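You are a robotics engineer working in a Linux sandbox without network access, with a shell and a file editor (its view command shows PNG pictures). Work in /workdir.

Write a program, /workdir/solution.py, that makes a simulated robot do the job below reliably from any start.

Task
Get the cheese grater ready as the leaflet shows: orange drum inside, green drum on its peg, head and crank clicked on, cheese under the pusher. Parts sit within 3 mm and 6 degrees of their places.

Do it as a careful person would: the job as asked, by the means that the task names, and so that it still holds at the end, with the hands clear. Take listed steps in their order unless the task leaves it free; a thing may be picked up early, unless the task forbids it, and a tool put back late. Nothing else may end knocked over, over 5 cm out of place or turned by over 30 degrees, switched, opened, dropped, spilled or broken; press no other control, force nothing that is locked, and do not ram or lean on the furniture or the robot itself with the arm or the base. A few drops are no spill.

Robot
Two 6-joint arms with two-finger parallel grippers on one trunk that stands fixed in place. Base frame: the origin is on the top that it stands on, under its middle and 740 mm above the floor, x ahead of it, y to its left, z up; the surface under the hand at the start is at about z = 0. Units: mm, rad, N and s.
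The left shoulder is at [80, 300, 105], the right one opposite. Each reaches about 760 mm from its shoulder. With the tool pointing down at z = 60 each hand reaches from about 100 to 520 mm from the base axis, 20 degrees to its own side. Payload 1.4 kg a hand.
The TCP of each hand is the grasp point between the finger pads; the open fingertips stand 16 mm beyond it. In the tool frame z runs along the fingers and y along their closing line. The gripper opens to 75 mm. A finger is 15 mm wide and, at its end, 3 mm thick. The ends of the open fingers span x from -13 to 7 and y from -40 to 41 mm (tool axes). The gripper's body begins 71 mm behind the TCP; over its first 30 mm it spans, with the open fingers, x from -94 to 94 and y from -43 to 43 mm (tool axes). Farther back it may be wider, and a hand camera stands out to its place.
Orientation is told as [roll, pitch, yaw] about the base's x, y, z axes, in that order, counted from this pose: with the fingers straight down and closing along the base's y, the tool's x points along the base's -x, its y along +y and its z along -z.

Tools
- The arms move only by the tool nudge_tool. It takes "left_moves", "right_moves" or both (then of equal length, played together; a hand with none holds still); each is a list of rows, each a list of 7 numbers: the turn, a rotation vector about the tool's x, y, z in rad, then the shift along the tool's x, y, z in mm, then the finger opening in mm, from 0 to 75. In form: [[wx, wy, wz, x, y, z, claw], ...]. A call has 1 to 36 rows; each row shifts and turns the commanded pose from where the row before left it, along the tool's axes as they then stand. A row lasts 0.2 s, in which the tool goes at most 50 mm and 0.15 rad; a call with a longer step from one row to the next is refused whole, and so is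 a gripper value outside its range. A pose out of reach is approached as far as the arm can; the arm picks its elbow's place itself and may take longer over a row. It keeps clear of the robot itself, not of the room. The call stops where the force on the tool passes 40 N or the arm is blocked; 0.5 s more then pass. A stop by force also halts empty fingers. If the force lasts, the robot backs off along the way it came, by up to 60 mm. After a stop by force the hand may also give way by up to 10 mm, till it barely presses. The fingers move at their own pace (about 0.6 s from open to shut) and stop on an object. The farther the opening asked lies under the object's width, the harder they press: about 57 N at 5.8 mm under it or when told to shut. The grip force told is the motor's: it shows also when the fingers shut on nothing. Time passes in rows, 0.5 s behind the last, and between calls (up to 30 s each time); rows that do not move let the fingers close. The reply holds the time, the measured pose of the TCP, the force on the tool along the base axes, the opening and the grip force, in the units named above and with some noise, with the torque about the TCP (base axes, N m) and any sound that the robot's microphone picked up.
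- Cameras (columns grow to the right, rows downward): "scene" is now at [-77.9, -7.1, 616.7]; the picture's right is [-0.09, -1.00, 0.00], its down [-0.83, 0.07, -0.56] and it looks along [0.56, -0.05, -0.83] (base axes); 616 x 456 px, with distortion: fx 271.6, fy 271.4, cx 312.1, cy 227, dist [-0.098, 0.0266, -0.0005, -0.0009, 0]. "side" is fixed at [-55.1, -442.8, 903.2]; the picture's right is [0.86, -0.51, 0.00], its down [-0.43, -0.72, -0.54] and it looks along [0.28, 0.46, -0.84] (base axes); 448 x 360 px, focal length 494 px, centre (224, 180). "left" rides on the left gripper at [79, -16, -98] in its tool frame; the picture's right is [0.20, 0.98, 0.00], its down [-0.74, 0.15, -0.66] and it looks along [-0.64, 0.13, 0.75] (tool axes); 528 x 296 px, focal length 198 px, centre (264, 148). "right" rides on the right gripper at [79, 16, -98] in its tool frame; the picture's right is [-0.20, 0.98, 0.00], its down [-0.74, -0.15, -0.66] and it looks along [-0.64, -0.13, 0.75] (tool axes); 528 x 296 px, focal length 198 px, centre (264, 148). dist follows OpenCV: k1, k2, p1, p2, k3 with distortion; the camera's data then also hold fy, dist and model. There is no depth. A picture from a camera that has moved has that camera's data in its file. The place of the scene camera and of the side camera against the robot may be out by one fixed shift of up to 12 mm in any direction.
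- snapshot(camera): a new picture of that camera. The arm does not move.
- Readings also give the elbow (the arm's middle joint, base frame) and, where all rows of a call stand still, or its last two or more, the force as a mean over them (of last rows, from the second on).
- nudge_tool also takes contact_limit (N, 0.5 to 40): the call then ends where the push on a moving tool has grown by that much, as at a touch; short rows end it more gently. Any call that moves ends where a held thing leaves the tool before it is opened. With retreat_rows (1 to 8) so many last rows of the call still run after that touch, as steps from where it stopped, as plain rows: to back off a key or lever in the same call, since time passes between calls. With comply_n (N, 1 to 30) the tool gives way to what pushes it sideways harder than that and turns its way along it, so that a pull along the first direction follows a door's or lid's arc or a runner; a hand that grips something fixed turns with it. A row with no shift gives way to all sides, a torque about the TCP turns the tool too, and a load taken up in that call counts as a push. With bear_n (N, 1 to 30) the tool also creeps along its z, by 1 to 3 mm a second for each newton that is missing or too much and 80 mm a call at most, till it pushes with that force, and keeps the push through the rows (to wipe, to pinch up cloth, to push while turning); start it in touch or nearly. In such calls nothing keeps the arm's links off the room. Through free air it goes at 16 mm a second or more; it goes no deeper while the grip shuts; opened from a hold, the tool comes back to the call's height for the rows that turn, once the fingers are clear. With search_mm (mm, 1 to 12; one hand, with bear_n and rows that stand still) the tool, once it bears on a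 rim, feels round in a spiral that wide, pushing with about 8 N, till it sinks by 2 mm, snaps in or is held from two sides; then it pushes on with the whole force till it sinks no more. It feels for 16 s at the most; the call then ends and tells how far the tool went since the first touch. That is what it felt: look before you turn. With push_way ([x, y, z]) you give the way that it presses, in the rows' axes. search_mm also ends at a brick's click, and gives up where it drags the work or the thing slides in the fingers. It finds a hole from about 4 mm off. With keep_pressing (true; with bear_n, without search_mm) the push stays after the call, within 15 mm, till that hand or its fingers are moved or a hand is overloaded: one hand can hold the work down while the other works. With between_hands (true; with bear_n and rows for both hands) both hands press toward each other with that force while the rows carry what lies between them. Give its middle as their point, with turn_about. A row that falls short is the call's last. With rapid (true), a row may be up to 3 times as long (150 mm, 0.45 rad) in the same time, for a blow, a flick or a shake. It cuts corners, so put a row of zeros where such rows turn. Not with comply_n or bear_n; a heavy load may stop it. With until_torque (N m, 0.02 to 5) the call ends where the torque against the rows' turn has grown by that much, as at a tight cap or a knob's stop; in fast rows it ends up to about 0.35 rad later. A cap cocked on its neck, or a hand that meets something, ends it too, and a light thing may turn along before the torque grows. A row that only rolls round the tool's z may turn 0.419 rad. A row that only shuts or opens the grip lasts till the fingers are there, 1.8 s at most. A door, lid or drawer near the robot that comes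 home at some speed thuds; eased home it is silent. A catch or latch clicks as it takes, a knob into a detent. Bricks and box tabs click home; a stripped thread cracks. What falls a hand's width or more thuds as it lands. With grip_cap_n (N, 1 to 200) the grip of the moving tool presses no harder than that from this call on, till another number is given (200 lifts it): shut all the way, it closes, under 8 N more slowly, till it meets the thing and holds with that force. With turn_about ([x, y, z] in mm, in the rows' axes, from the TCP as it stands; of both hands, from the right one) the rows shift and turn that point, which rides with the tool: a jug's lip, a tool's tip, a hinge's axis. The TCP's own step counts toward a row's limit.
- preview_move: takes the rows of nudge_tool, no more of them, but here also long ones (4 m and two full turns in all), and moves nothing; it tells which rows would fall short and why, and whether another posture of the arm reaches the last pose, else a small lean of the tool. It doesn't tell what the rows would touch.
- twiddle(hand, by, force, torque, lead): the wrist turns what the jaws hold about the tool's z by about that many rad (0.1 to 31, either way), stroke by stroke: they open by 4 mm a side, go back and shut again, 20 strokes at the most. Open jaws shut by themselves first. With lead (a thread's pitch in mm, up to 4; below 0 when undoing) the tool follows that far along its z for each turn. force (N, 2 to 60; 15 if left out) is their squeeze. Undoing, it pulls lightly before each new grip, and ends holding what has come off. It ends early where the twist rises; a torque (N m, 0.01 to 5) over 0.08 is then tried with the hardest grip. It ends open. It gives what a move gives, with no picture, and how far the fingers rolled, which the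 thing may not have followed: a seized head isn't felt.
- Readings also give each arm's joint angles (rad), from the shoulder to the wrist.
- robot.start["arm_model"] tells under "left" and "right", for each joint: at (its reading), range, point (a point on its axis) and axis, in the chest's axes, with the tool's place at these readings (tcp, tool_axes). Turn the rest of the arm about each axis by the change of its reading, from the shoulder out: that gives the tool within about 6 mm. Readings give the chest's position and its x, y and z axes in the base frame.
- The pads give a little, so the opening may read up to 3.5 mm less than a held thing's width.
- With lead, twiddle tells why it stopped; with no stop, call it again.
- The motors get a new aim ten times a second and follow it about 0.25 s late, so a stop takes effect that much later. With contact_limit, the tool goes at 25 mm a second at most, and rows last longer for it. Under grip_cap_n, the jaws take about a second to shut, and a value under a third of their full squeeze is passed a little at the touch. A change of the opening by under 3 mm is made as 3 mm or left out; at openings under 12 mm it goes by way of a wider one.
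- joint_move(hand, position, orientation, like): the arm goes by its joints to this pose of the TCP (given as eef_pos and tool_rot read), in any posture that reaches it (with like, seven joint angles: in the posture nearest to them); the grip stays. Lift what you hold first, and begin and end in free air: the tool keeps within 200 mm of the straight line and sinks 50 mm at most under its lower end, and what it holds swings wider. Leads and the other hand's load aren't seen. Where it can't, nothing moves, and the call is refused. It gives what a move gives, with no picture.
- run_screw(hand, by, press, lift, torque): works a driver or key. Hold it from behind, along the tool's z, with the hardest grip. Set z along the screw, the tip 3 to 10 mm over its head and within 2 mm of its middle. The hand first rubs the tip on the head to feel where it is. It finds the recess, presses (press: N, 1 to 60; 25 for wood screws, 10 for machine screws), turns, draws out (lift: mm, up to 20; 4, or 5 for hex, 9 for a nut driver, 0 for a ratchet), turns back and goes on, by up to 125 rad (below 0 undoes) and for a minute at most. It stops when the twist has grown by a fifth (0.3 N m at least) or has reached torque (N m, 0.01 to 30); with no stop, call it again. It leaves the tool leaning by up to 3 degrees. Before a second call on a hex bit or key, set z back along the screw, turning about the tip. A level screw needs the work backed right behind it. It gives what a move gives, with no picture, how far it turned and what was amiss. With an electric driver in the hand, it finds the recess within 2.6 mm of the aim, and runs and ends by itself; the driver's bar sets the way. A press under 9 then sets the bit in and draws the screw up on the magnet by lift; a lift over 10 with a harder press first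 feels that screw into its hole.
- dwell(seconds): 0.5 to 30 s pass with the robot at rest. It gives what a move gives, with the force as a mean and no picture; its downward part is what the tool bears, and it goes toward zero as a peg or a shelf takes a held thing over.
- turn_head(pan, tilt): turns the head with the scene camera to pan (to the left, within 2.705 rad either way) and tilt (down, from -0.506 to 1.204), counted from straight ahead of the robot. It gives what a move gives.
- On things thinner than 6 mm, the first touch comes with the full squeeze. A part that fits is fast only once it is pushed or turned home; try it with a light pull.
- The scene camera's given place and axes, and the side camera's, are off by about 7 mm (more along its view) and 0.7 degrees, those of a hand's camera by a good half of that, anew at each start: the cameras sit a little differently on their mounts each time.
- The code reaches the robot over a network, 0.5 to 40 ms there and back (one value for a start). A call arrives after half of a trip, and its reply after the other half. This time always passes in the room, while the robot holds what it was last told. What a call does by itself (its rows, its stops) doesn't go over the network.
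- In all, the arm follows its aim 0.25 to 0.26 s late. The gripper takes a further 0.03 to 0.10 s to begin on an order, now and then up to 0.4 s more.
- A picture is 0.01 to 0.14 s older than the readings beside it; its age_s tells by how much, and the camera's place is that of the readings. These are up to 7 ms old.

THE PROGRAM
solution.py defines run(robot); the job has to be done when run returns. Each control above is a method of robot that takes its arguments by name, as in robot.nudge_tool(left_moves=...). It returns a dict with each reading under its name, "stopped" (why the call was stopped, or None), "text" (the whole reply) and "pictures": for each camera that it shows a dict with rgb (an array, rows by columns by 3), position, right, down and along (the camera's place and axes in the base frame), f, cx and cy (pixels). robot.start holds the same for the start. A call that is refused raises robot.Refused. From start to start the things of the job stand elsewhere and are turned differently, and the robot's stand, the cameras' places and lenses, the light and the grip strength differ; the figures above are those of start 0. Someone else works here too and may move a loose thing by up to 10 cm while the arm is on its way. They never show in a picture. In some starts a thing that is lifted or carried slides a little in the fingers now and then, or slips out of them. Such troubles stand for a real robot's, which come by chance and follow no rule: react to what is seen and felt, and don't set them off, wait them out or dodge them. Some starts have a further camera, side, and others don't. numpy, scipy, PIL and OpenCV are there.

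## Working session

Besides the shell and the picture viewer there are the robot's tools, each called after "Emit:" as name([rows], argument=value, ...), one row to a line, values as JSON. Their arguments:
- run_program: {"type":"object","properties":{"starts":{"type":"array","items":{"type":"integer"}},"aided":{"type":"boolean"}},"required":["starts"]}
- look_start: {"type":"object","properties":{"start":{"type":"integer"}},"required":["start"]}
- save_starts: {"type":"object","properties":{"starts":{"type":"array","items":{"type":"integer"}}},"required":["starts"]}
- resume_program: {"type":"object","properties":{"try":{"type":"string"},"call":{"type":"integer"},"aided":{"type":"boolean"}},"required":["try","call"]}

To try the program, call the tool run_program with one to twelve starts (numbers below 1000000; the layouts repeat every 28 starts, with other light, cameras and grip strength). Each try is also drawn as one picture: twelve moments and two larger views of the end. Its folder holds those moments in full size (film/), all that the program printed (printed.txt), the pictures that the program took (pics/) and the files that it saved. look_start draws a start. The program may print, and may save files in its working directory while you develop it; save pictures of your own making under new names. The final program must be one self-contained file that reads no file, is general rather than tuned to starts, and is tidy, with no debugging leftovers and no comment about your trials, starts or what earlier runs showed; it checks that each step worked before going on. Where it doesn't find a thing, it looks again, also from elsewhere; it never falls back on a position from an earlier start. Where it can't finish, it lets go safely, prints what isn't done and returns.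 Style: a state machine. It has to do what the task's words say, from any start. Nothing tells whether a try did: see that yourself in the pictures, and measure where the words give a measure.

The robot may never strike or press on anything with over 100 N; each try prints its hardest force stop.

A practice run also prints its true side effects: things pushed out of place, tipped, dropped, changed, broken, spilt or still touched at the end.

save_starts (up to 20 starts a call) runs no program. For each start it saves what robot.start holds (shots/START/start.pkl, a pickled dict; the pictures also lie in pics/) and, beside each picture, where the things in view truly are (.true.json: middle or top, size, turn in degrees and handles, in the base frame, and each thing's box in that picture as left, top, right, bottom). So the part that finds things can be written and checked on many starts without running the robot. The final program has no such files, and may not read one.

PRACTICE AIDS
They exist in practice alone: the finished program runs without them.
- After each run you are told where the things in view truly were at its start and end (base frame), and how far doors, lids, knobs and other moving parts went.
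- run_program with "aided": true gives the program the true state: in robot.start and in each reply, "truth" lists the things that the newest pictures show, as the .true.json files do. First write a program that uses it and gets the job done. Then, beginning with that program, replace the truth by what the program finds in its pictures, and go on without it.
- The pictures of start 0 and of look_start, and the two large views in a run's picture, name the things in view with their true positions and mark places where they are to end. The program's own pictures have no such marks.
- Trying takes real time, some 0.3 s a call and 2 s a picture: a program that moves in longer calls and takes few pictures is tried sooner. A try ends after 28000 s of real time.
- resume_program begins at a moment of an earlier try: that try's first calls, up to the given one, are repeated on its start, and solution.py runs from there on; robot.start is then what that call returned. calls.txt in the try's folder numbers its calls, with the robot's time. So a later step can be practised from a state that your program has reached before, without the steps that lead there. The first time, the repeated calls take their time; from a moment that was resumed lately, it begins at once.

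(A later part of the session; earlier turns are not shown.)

```bash
cd /workdir; cat p/00_head* p/10_geometry* p/20_shapes*
```

```text
"""Sets up the rotary cheese grater with two arms.

The parts' shapes are fitted to the camera pictures, together with the arms' own errors. A planner picks hands, grips and
paths, and a state machine works through the leaflet's steps, looking at the result of each before it goes on.
Units are mm, rad and N; a pose is a 4 x 4 matrix.
"""

import math
from collections import namedtuple
from contextlib import suppress
from copy import copy, deepcopy
from functools import lru_cache
from itertools import islice

import cv2
import numpy as np
from scipy import ndimage
from scipy.sparse.csgraph import dijkstra
from scipy.spatial.transform import Rotation

# ---------------------------------------------------------------- geometry

X, Y, Z = np.eye(3)
SAME = np.eye(4)
DEG = math.pi / 180


def norm(v):
    return np.sqrt(np.einsum("...i,...i", v, v))


def cross(a, b):
    a, b = np.asarray(a), np.asarray(b)
    return a.take((1, 2, 0), -1) * b.take((2, 0, 1), -1) - a.take((2, 0, 1), -1) * b.take((1, 2, 0), -1)


def unit(v):
    v = np.asarray(v, float)
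    return v / (norm(v)[..., None] + 1e-12)


def shift(*offset):
    offset = np.asarray(offset if len(offset) == 3 else offset[0], float)
    T = np.tile(SAME, offset.shape[:-1] + (1, 1))
    T[..., :3, 3] = offset
    return T


def turn(axis, angle):
    """Turn (or array of turns) about the x, y or z axis."""
    i = ("xyz".index(axis) + 1) % 3
    j = (i + 1) % 3
    T = np.tile(SAME, np.shape(angle) + (1, 1))
    T[..., i, i] = T[..., j, j] = np.cos(angle)
    T[..., j, i] = np.sin(angle)
    T[..., i, j] = -T[..., j, i]
    return T


def all_round(n):
    return turn("z", np.arange(n) * 2 * math.pi / n)


def inv(T):
    return np.linalg.inv(T)


def apply(T, points):
    """Points (3 or n x 3) taken through a pose or through each of an array of poses."""
    points = np.asarray(points, float)
    if points.ndim == 1:
        return T[..., :3, :3] @ points + T[..., :3, 3]
    return points @ np.swapaxes(T[..., :3, :3], -1, -2) + T[..., None, :3, 3]


def from_step(step):
    """Pose of a rotation vector and a shift."""
    T = shift(step[3:])
    T[:3, :3] = cv2.Rodrigues(np.array(step[:3], float))[0]
    return T


def to_step(T):
    return np.concatenate([Rotation.from_matrix(T[..., :3, :3]).as_rotvec(), T[..., :3, 3]], axis=-1)


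def aligning(a, b):
    """The least turn that takes direction a to direction b."""
    return from_step([*(unit(cross(a, b)) * angle_between(a, b)), 0, 0, 0])


def angle_between(a, b):
    return np.arctan2(norm(cross(a, b)), np.sum(np.multiply(a, b), axis=-1))


def about(point, T):
    return shift(point) @ T @ shift(-np.asarray(point))


def twists(T):
    """Rows: how space moves (spin, speed at the origin) for unit turns about and shifts along the axes of T."""
    rows = np.zeros((6, 6))
    rows[:3, :3] = rows[3:, 3:] = T[:3, :3].T
    rows[:3, 3:] = cross(T[:3, 3], T[:3, :3].T)
    return rows


def spread(angle, distance):
    return np.repeat([angle, distance], 3).astype(float)


def heading(T):
    return math.atan2(T[1, 0], T[0, 0])


def wrap(angle):
    return (angle + math.pi) % (2 * math.pi) - math.pi


def grid(*axes):
    return np.stack(np.meshgrid(*axes, indexing="ij"), axis=-1).reshape(-1, len(axes)).astype(float)


# ---------------------------------------------------------------- arm kinematics

HANDS = ("left", "right")
OTHER = {"left": "right", "right": "left"}
SIDE = {"left": 1.0, "right": -1.0}
BASE = {hand: shift(60, 300 * side, 0) for hand, side in SIDE.items()}
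TOOL_DOWN = turn("y", math.pi)
SHOULDER, UPPER_ARM, FOREARM, WRIST_LINK, WRIST_TO_TCP = (20, 0, 105), 264, (245, 0, 60), 74, (44, 0, 166.3)
JOINT_AXES = (2, 1, 1, 1, 0, 2)
JOINT_LOW = np.array([-2.583, -1.535, 0.42, -1.535, -1.44, -2.059])
JOINT_HIGH = np.array([2.583, 2.059, 3.054, 1.535, 1.44, 2.059])
JOINT_LEVERS = np.array([400, 450, 400, 220, 170, 90])


def joints_from_reading(hand, angles):
    s = SIDE[hand]
    return np.array([-s * angles[0], angles[1], angles[3], angles[4], s * (angles[5] - math.pi / 2), s * angles[6]])


def link_frames(hand, q):
    """Frames of turret, upper arm, forearm, wrist link, wrist housing and tool."""
    turret = BASE[hand] @ turn("z", q[..., 0])
    upper = turret @ shift(SHOULDER) @ turn("y", q[..., 1])
    fore = upper @ shift(0, 0, UPPER_ARM) @ turn("y", q[..., 2] - math.pi / 2)
    link = fore @ shift(FOREARM) @ turn("y", q[..., 3] - math.pi / 2)
    housing = link @ shift(0, 0, -WRIST_LINK) @ turn("x", q[..., 4])
    tool = housing @ turn("z", q[..., 5]) @ (TOOL_DOWN @ shift(WRIST_TO_TCP))
    return turret, upper, fore, link, housing, tool


def forward(hand, q):
    return link_frames(hand, q)[-1]


def joint_twists(hand, q):
    frames = link_frames(hand, q)
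    return np.array([twists(frames[min(j, 4)])[axis] for j, axis in enumerate(JOINT_AXES)])


def joint_torques(hand, q, force, point):
    """What a force at a point does at each joint, in N m."""
    return joint_twists(hand, q) @ np.r_[cross(point, force), force] / 1000


def joint_room(q):
    return np.minimum(q - JOINT_LOW, JOINT_HIGH - q).min(axis=-1)


def joint_distance(a, b):
    """About how far the arm's parts travel between two postures."""
    return norm((a - b) * JOINT_LEVERS)


def inverse(hand, T):
    """Joint angles for tool poses; joint_room of them is negative where a pose is out of reach."""
    wrist = apply(T, -np.array(WRIST_TO_TCP)) - BASE[hand][:3, 3]
    yaw = np.arctan2(wrist[..., 1], wrist[..., 0])
    M = turn("z", -yaw) @ T @ TOOL_DOWN
    pitch, roll = np.arctan2(M[..., 0, 2], M[..., 2, 2]), np.arctan2(M[..., 1, 0], M[..., 1, 1])
    lean = np.arcsin(np.clip(-M[..., 1, 2], -1, 1))
    out = np.hypot(wrist[..., 0], wrist[..., 1]) - SHOULDER[0] + WRIST_LINK * np.sin(pitch)
    up = wrist[..., 2] - SHOULDER[2] + WRIST_LINK * np.cos(pitch)
    fore = norm(FOREARM)
    bend = np.arccos(np.clip((out ** 2 + up ** 2 - UPPER_ARM ** 2 - fore ** 2) / (2 * UPPER_ARM * fore), -1, 1))
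    shoulder = np.arctan2(out, up) - np.arctan2(fore * np.sin(bend), UPPER_ARM + fore * np.cos(bend))
    elbow = bend + math.atan2(FOREARM[2], FOREARM[0])
    return np.stack([yaw, shoulder, elbow, wrap(pitch + math.pi - shoulder - elbow), lean, roll], axis=-1)


def own_weight_torques(hand, q):
    masses = ((1, 1.2, (0, 0, 130)), (2, 1.0, (120, 0, 50)), (3, 0.45, (0, 0, -50)), (4, 0.4, (0, 0, 0)),
              (5, 0.7, (-35, 0, -95)))
    frames, axes, total = link_frames(hand, q), joint_twists(hand, q), np.zeros(6)
    for link, kg, centre in masses:
        weight = -9.81 * kg * Z
        total[:link + 1] += axes[:link + 1] @ np.r_[cross(apply(frames[link], centre), weight), weight] / 1000
    return total


# ---------------------------------------------------------------- shapes

RED, GREEN, ORANGE, YELLOW, WHITE, GREY, WOOD, BEECH, PAPER, BLACK = range(10)


def circle(radius, z, n=32):
    return apply(all_round(n), (radius, 0, z))


def rectangle(length, width, z, corner=0.0):
    arc = np.linspace(0, 1, 6 if corner else 1)
    return np.array([(sx * (length / 2 - corner) + corner * math.cos(a), sy * (width / 2 - corner) + corner * math.sin(a), z)
                     for k, (sx, sy) in enumerate(((1, 1), (-1, 1), (-1, -1), (1, -1))) for a in (k + arc) * math.pi / 2])


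def lathe(profile, colour, T=SAME, n=32):
    return [apply(T, circle(r, z, n)) for r, z in profile], colour


def stack(profile, colour, T=SAME, corner=0.0):
    return [apply(T, rectangle(a, b, z, corner)) for a, b, z in profile], colour


def block(length, width, low, high, radius, colour):
    """A box with rounded edges."""
    insets, rises = np.array([2, 0.6, 0]) * radius, np.array([0, 0.3, 1]) * radius
    profile = zip(np.r_[insets, insets[::-1]], np.r_[low + rises, high - rises[::-1]])
    return stack([(length - inset, width - inset, z) for inset, z in profile], colour, corner=radius)


class Mesh:
    """Solids, each lofted through a list of rings, with the edges that can show in a picture."""

    def __init__(self, *lofts):
        vertices, faces, colours = [], [], []
        for rings, colour in lofts:
            n, first, looped = len(rings[0]), len(vertices), np.allclose(rings[0], rings[-1])
            bands = colour if isinstance(colour, list) else [colour] * (len(rings) - 1)
            count = len(rings) - looped
            vertices += list(np.concatenate(rings[:count]))
            for k, band in enumerate(bands):
                low, high = first + k * n, first + (k + 1) % count * n
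                for i in range(n):
                    j = (i + 1) % n
                    faces += [(low + i, low + j, high + j), (low + i, high + j, high + i)]
                    colours += [band, band]
            last = len(vertices) - n
            for i in range(1, 1 if looped else n - 1):
                faces += [(first, first + i + 1, first + i), (last, last + i, last + i + 1)]
                colours += [bands[0], bands[-1]]
        self.vertices, self.faces, self.colours = np.array(vertices), np.array(faces), np.array(colours)
        self.corners = self.vertices[self.faces]
        spans = cross(self.corners[:, 1] - self.corners[:, 0], self.corners[:, 2] - self.corners[:, 0])
        self.areas, self.normals = norm(spans) / 2, unit(spans)
        self.offsets = (self.normals * self.corners[:, 0]).sum(1)
        owner = {(f[i], f[(i + 1) % 3]): k for k, f in enumerate(faces) for i in range(3)}
        edges = np.array([(a, b, k, owner[b, a]) for (a, b), k in owner.items() if a < b])
        bend = (self.normals[edges[:, 2]] * self.normals[edges[:, 3]]).sum(1)
        painted = self.colours[edges[:, 2]] != self.colours[edges[:, 3]]
        keep = (bend < 0.999) | painted
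        self.edges, self.sharp = edges[keep], ((bend < 0.5) | painted)[keep]
        self.half = np.ptp(self.vertices, axis=0) / 2
        self.centre = self.vertices.min(0) + self.half
        self.radius = norm(self.vertices - self.centre).max()

    def facing(self, eye):
        return self.normals @ eye > self.offsets

    def edge_samples(self, eye, spacing):
        """Points along the outlines and creases seen from eye, their directions and faces, and which are outline."""
        front = self.facing(eye)
        f0, f1 = front[self.edges[:, 2]], front[self.edges[:, 3]]
        use = (f0 != f1) | (f0 & self.sharp)
        edges = np.where(f0[use, None], self.edges[use], self.edges[use][:, [1, 0, 3, 2]])
        a, b = self.vertices[edges[:, 0]], self.vertices[edges[:, 1]]
        arcs = angle_between(a - eye, b - eye) + 1e-9
        ends = np.cumsum(arcs)
        marks = np.arange(spacing / 2, arcs.sum() - 1e-6, spacing)
        k = np.searchsorted(ends, marks)
        points = b[k] + (a - b)[k] * ((ends[k] - marks) / arcs[k])[:, None]
        return points, unit(b - a)[k], edges[k, 2], (f0 != f1)[use][k]

    def surface_samples(self, n):
        """Points spread evenly over the surface, and their faces."""
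        faces = np.searchsorted(np.cumsum(self.areas), (np.arange(n) + 0.5) / n * self.areas.sum())
        shares = np.random.default_rng(0).dirichlet(np.ones(3), n)
        return (self.corners[faces] * shares[:, :, None]).sum(1), faces

    def hides(self, eye, points):
        """Which points lie behind the mesh as seen from eye."""
        rays, middle = points - eye, self.centre - eye
        near = (norm(cross(unit(rays), middle)) < self.radius) & (norm(rays) > norm(middle) - self.radius)
        if near.any():
            a, b, c = np.swapaxes(self.corners[self.facing(eye)] - eye, 0, 1)
            planes = np.stack([cross(b, c), cross(c, a), cross(a, b)])
            shares = np.float32(planes / ((planes[0] * a).sum(1)[:, None] - 1e-9)) @ np.float32(rays[near].T)
            near[near] = ((shares.min(0) > 0) & (shares.sum(0) > 1 + 1.2 / norm(rays[near]))).any(0)
        return near


class Prism:
    """Obstacle: an upright rounded rectangle that may taper or be hollow."""

    def __init__(self, length, width, low, high, T=SAME, corner=0.0, taper=0.0, wall=0.0):
        self.pose = T @ shift(0, 0, (low + high) / 2)
        self.half = np.array([length / 2 - corner, width / 2 - corner, (high - low) / 2])
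        self.corner, self.taper, self.wall = corner, taper, wall

    def distance(self, T, points):
        x, y, z = apply(inv(T @ self.pose), points).T
        side = self.beyond(abs(x) - self.half[0], abs(y) - self.half[1]) - self.corner
        side -= self.taper * np.clip(z, -self.half[2], self.half[2])
        if self.wall:
            side = abs(side + self.wall / 2) - self.wall / 2
        return self.beyond(side, abs(z) - self.half[2])

    @staticmethod
    def beyond(a, b):
        return np.where((a > 0) & (b > 0), np.sqrt(a * a + b * b), np.maximum(a, b))


def cylinder(radius, low, high, T=SAME, **more):
    return Prism(2 * radius, 2 * radius, low, high, T, radius, **more)


# ---------------------------------------------------------------- the robot's own shape

OPEN = 75.0
CAMERA = {hand: shift(78.66, -16.29 * s, -97.9 - 0.5 * s) @ turn("z", (90 - 11.71 * s) * DEG) @ turn("x", -41.05 * DEG)
          for hand, s in SIDE.items()}
# A finger's sections along the tool's z: z, least x, most x, thickness, set-back of its inner face.
FINGER = np.array([(-73, -90.5, 6, 18.4, 5), (-61, -90.5, 6, 18.4, 5), (-55, -67.8, 6.8, 21.1, 2.8), (-40, -49, 8.2, 15.2, 1.4),
                   (-20, -33.1, 8, 7.4, 0.6), (0, -14.2, 7.5, 4.4, -0.7), (16, -2.8, 4.7, 3, 0.2)])


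@lru_cache(maxsize=64)
def gripper_mesh(opening):
    fingers = [([rectangle(b - a, t, z) + ((a + b) / 2, s * ((opening + t) / 2 + back), 0) for z, a, b, t, back in FINGER], BLACK)
               for s in (1, -1)]
    return Mesh(*fingers, stack([(92, 86, -92), (92, 86, -70)], BLACK, shift(-44, 0, 0)),
                lathe([(33, -195), (33, -92)], BLACK, shift(-44, 0, 0), 12))


def ball_row(a, b, n):
    return np.linspace(a, b, n)


def finger_balls():
    balls = []
    for z, n in ((14, 2), (7, 3), (-1, 3), (-11, 3), (-22, 4), (-35, 4), (-49, 4), (-66, 5)):
        low, high, thick, back = (np.interp(z, FINGER[:, 0], FINGER[:, k]) for k in range(1, 5))
        r = thick / 2
        balls += [(x, back + r, z, r + (14 - z) / 25) for x in np.linspace(low + r, high - r, n)]
    return np.array(balls)


FINGER_BALLS = finger_balls()
PALM_BALLS = np.vstack([np.c_[grid((-78, -44, -10), (-30, 0, 30), (-85,)), np.full(9, 19)],
                        ball_row((-44, 0, -120, 38), (-44, 0, -180, 38), 3)])
ARM_BALLS = {1: np.vstack([(0, -12, 5, 42), (0, 12, 5, 42), ball_row((0, 0, 60, 42), (0, 0, 200, 42), 4), (0, 0, 258, 52)]),
             2: np.vstack([ball_row((70, 0, 60, 38), (240, 0, 60, 42), 5), (15, 0, 52, 52)]),
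             3: np.array([(40, 0, -38, 38), (66, 0, -70, 44)], float)}
TRUNK_BALLS = np.vstack([(0, 0, 20, 66), (0, 0, 60, 62), ball_row((-8, 0, 110, 32), (-170, 0, 560, 32), 12),
                         *[(60, 300 * s, z, 48) for s in (1, -1) for z in (15, 55)]])
ARM_FOOT = Prism(88, 218, 0, 65)


def hand_balls(hand, opening):
    """Balls (x, y, z, radius) that cover the gripper and its camera, in the tool's frame, for one or many openings."""
    camera = ball_row((0, 0, -128, 18), (*apply(CAMERA[hand], (0, 0, -10)), 21), 4)
    balls = np.vstack([FINGER_BALLS, FINGER_BALLS * (1, -1, 1, 1), PALM_BALLS, camera])
    sides = np.repeat([0.5, -0.5, 0], [len(FINGER_BALLS), len(FINGER_BALLS), len(PALM_BALLS) + len(camera)])
    return balls + np.multiply.outer(opening, np.outer(sides, (0, 1, 0, 0)))


def robot_balls(hand, q, in_tool):
    """Centres and radii of the balls that cover an arm; those of the upper arm come first, those in the tool last."""
    frames = link_frames(hand, q)
    groups = {**ARM_BALLS, 5: in_tool}
    return (np.concatenate([apply(frames[link], balls[..., :3]) for link, balls in groups.items()], axis=-2),
            np.concatenate([balls[(0,) * (balls.ndim - 2)][:, 3] for balls in groups.values()]))


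# ---------------------------------------------------------------- the grater's parts

Grip = namedtuple("Grip", "pose width opening cost")


def grips(point, closing, width, tilts, way=-Z, pad=6.0, gap=11.0, cost=0.0):
    """Tool poses that pinch a part at a point: coming along `way`, tilted about the closing line, either way round."""
    found = []
    for y in (unit(closing), -unit(closing)):
        T = shift(point)
        T[:3, :3] = np.column_stack([unit(cross(y, way)), y, cross(unit(cross(y, way)), y)])
        found += [Grip(T @ turn("y", tilt * DEG) @ shift(0, 0, -pad), width, min(OPEN, width + 2 * gap),
                       cost + 0.4 * min(1, (tilt / 90) ** 2)) for tilt in tilts]
    return found


class Shape:
    """A part as cameras and planner know it: its twins (turns that leave it the same), rests and grips."""

    def __init__(self, mesh, prisms, twins=SAME[None], rests=(SAME,), holds=(), weight=0.0, solid=None, squeeze=200):
        self.mesh, self.solid, self.prisms, self.twins, self.weight = mesh, solid or mesh, prisms, twins, weight
        self.squeeze = squeeze
        self.round = len(twins) > 4 and np.allclose(twins[:, 2, 2], 1)
        self.rests = [self.laid(R) for R in rests]
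        self.points = self.spread(np.vstack([mesh.vertices, mesh.surface_samples(300)[0]]), 48)
        self.grips = []
        for grip in filter(self.fits, holds):
            if all(abs(twins @ grip.pose - other.pose).max((1, 2)).min() > 0.01 for other in self.grips):
                self.grips.append(grip)

    def laid(self, R):
        """The part turned by R, its middle over the origin and its lowest point on z = 0."""
        return shift(*-apply(R, self.mesh.centre)[:2], -apply(R, self.mesh.vertices)[:, 2].min()) @ R

    def spread(self, points, n):
        chosen, gaps = [], norm(points - self.mesh.centre)
        for _ in range(n):
            chosen.append(points[gaps.argmax()])
            gaps = np.minimum(gaps, norm(points - chosen[-1]))
        return np.array(chosen)

    def fits(self, grip):
        balls = hand_balls("left", grip.opening)
        return (self.distance(SAME, apply(grip.pose, balls[:, :3])) - balls[:, 3]).min() > 3

    def distance(self, T, points):
        return np.min([prism.distance(T, points) for prism in self.prisms], axis=0)

    def twin_near(self, T, other):
        """Of the poses that look the same as T, the one nearest to another pose."""
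        if self.round:
            D = inv(T) @ other
            return T @ turn("z", math.atan2(D[1, 0] - D[0, 1], D[0, 0] + D[1, 1]))
        twins = T @ self.twins
        return twins[(twins[:, :3, :3] * other[:3, :3]).sum((1, 2)).argmax()]

    def mismatch(self, T, other):
        """How far the middle is off and by what angle the part is turned."""
        return (norm(apply(T, self.mesh.centre) - apply(other, self.mesh.centre)),
                norm(to_step(inv(self.twin_near(T, other)) @ other)[:3]))


BOARD_TOP, PLATE_TOP, POST_TOP, HOPPER_TOP = 12.0, 17.5, 85.4, 141.0
POST, PEG, RING = shift(40.1, -35.3, 0), shift(35.2, 53.1, 0), shift(-48.3, -35.4, 0)
HOPPER, BARREL = shift(7.2, 0, 0), shift(0, 0, 59.2) @ turn("y", math.pi / 2)


def stand_shape():
    mesh = Mesh(stack([(200, 180, 0), (200, 180, PLATE_TOP - 2), (196, 176, PLATE_TOP)], RED, corner=25),
                lathe([(29.6, PLATE_TOP + 0.05), (24.1, POST_TOP)], RED, POST),
                stack([(29.5, 17.6, POST_TOP + 0.05), (29.5, 17.6, 108)], WHITE, POST),
                lathe([(22.5, PLATE_TOP + 0.05), (22.5, 32.5), (18.5, 40.5)], WHITE, PEG))
    prisms = [Prism(200, 180, 0, PLATE_TOP + 2, corner=25), cylinder(27.5, 0, POST_TOP, POST, taper=-0.081),
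              Prism(30, 18, POST_TOP, 108, POST), cylinder(22.5, 0, 40.5, PEG)]
    holds = [grip for off, tilt in grid(np.arange(-75, 91, 15) * DEG, (-15, 0, 15))
             for grip in grips(apply(POST, 72 * Z), apply(turn("z", off), POST[:3, 3]), 51, [tilt], gap=12,
                               cost=12 * math.sin(off) ** 2 + abs(tilt) / 5)]
    return Shape(mesh, prisms, holds=holds, weight=13.0)


def head_shape():
    def saddle(length, width, z=None, side=1):
        ys = np.linspace(-width / 2, width / 2, 7)
        return np.array([(7.2 + s * length / 2, s * y, 59.2 + side * math.sqrt(31.8 ** 2 - y * y) if z is None else z)
                         for s in (1, -1) for y in ys])

    hopper = [saddle(51.1, 44.9), saddle(51.1, 44.9, HOPPER_TOP), saddle(46.1, 39.9, HOPPER_TOP), saddle(46.1, 39.9)]
    foot = [saddle(44, 33.7, 0), saddle(44, 33.7, side=-1), saddle(31, 19, side=-1), saddle(31, 19, 0)]
    barrel = [(8.3, 43), (8.3, 38), (27.9, 38), (27.9, -40), (30, -43), (32, -43), (32, 43), (8.3, 43)]
    mesh = Mesh((hopper + hopper[:1], RED), (foot + foot[:1], RED), lathe(barrel, RED, BARREL))
    prisms = [Prism(44, 34, 0, 40, HOPPER), cylinder(32, -43, 43, BARREL), Prism(51.1, 44.9, 80, HOPPER_TOP, HOPPER, wall=2.5)]
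    tilts = range(-100, 101, 10)
    holds = grips((7.2, 0, 120), Y, 44.9, tilts, pad=2) + grips((7.2, 0, 120), X, 51.1, tilts, pad=2)
    holds += grips((7.2, 0, 104), Y, 44.9, (-110, -90, -70, 70, 90, 110), cost=1)
    holds += grips((7.2, 0, 14), Y, 33.7, (-150, -130, -110, -90, -70, 70, 90, 110, 130, 150), cost=1)
    holds += [grip for s in (1, -1) for grip in grips((25 * s, 0, 59.2), Y, 64, range(-60, 61, 20), -s * X, cost=2)]
    holds += grips((7.2, 0, 12), X, 44, (-150, -130, -110, 110, 130, 150), cost=1)
    rests = [SAME, turn("y", 90 * DEG), turn("y", -90 * DEG), turn("x", 87 * DEG), turn("x", -87 * DEG), turn("x", math.pi)]
    return Shape(mesh, prisms, rests=rests, holds=holds, weight=1.5)


def drum_shape(colour):
    profile = [(24, 85), (24, 15.5), (24, 0), (29.1, 0), (29.1, 15.5), (27.3, 15.5), (27.3, 89.3), (27.6, 92.3), (25, 95), (7.6, 95),
               (7.6, 105.3)]
    mesh = Mesh(lathe(profile, [GREY] + [colour] * 4 + [GREY] + [colour] * 4),
                lathe([(5.7, 105.35), (5.7, 119.6), (4.3, 121)], WHITE, n=12))
    tilts = range(-100, 101, 10)
    holds = grips((0, 0, 76), Y, 54.4, tilts) + grips((0, 0, 55), Y, 54.4, tilts)
    if colour == ORANGE:
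        holds += grips((0, 0, 3), Y, 58, (-65, -58, -52, -45, 45, 52, 58, 65), Z, pad=8, cost=0.3)
    return Shape(mesh, [cylinder(28.5, 0, 92.6), cylinder(7.8, 92.6, 121)], all_round(24), [SAME, turn("x", 91 * DEG)],
                 holds, weight=0.9)


def cup_shape():
    mesh = Mesh(lathe([(35.8, 0), (44.5, 58), (41.7, 58), (33, 3)], WHITE))
    prisms = [cylinder(40.2, 0, 58, taper=0.15, wall=3), cylinder(36, 0, 3)]
    holds = grips((41.2, 0, 45), (1, 0, -0.15), 4.5, range(-75, 76, 15), gap=13)
    return Shape(mesh, prisms, all_round(24), [SAME, turn("x", 81.4 * DEG), turn("x", math.pi)], holds, weight=0.5,
                 solid=Mesh(lathe([(35.8, 0), (44.5, 58)], WHITE)))


def pusher_shape():
    mesh = Mesh(block(43.2, 37.8, 0.3, 60, 1.5, WHITE), block(52, 46, 51, 64, 3.3, WHITE))
    tilts = range(-100, 101, 10)
    holds = grips((0, 0, 58), Y, 46, tilts, pad=4) + grips((0, 0, 58), X, 52, tilts, pad=4)
    for y, width, way in ((X, 42.8, Y), (Y, 37.8, X), (Z, 64, Y)):
        holds += grips((0, 0, 32), y, width, range(-180, 180, 15), way, gap=7, cost=1)
    rests = [SAME, turn("x", 85.5 * DEG), turn("y", 85 * DEG), turn("x", math.pi)]
    return Shape(mesh, [Prism(43, 38, 0, 53), Prism(52, 46, 53, 64)], all_round(2), rests, holds, weight=0.5)


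def crank_shape():
    knob = shift(65.3, 0, 0)
    mesh = Mesh(lathe([(13, 0), (13, 19.3)], WHITE, n=24), stack([(66, 16.9, 0), (66, 16.9, 6.9)], WHITE, shift(42, 0, 0)),
                lathe([(7.8, 6.95), (10.8, 12), (10.8, 41), (7.8, 46)], RED, knob, 16))
    prisms = [cylinder(13, 0, 19.3), Prism(75, 17, 0, 7, shift(37.5, 0, 0)), cylinder(11, 0, 46, knob)]
    holds = [grip for T in all_round(12)[:6] for grip in grips((0, 0, 11.5), T[:3, 1], 26, range(-48, 49, 12), pad=9)]
    holds += [grip for y in (X, Y) for grip in grips((65.3, 0, 28), y, 21.6, range(-135, 136, 15), pad=9, cost=1.0)]
    return Shape(mesh, prisms, rests=[SAME, turn("x", 90 * DEG), turn("x", -90 * DEG)], holds=holds, weight=0.3)


def cheese_shape():
    twins = np.tile(SAME, (24, 1, 1))
    twins[:, :3, :3] = Rotation.create_group("O").as_matrix()
    return Shape(Mesh(block(36, 36, 0, 36, 2, YELLOW)), [Prism(36, 36, 0, 36)], about((0, 0, 18), twins),
                 holds=grips((0, 0, 31), Y, 36, range(-60, 61, 10), pad=10), weight=0.5, squeeze=3)


def leaflet_shape():
    slope = shift(0, -96, 2) @ turn("x", 60 * DEG) @ shift(0, 156, 0)
    return Shape(Mesh(stack([(422, 313, -3), (422, 313, 0)], PAPER, slope)), [Prism(440, 330, -170, 8, slope)],
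                 solid=Mesh(stack([(420, 190, 0), (420, 190, 1)], PAPER)))


def board_shape():
    rim = [(680, 240, 6), (720, 280, 6), (720, 280, BOARD_TOP), (680, 240, BOARD_TOP), (680, 240, 6)]
    return Shape(Mesh(stack([(720, 280, 0), (720, 280, BOARD_TOP)], BEECH)), [Prism(720, 280, -20, BOARD_TOP)], all_round(2),
                 solid=Mesh(stack(rim, BEECH)))


SHAPES = {"stand": stand_shape(), "green drum": drum_shape(GREEN), "board": board_shape(), "orange drum": drum_shape(ORANGE),
          "head": head_shape(), "cheese": cheese_shape(), "leaflet": leaflet_shape(), "cup": cup_shape(),
          "crank": crank_shape(), "pusher": pusher_shape()}
SCENERY = ("board", "leaflet")
# Turns after which a part looks the same from afar, but not from close by.
LOOKALIKES = {"pusher": turn("z", 90 * DEG), "head": HOPPER @ turn("z", math.pi) @ inv(HOPPER)}

# Where each part belongs, in the leaflet's order: on which part, its pose there, the way out (in that part's axes), its
# own point that goes in first, how far it slides in, from how much farther out it comes straight, how far short of its
# place it is let go, how far short it may be left, the push that seats it, and how well it has to be aimed.
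Seat = namedtuple("Seat", "host pose out tip depth lead short near push slack")
SEATS = {"cup": Seat("stand", RING @ shift(0, 0, 18), Z, (0, 0, 0), 8, 25, 0, 3.5, 3, 1.5),
         "green drum": Seat("stand", PEG @ shift(0, 0, 18), Z, (0, 0, 0), 23, 25, 0, 3.5, 6, 1.5),
         "head": Seat("stand", POST @ shift(0, 0, POST_TOP) @ inv(HOPPER), Z, (7.2, 0, 0), 23, 25, 0, 3, 30, 1.0),
         "orange drum": Seat("head", BARREL @ shift(0, 0, -59), -X, (0, 0, 92.6), 77, 45, 0, 7, 4, 1.5),
         "crank": Seat("head", BARREL @ shift(0, 0, 47.2), X, (0, 0, 0), 16, 25, 0, 3, 28, 1.0),
         "cheese": Seat("head", HOPPER @ shift(-0.6, 0, 84.5), Z, (0, 0, 0), 56.5, 25, 36, 12, 0, 1.2),
         "pusher": Seat("head", HOPPER @ shift(0, 0, 120.5), Z, (0, 0, 0), 20.5, 25, 3, 3.5, 0, 1.0)}
# The parts that click on, each with the part that has to be held against the push.
CLICK_ON = {"head": None, "crank": "orange drum"}
```

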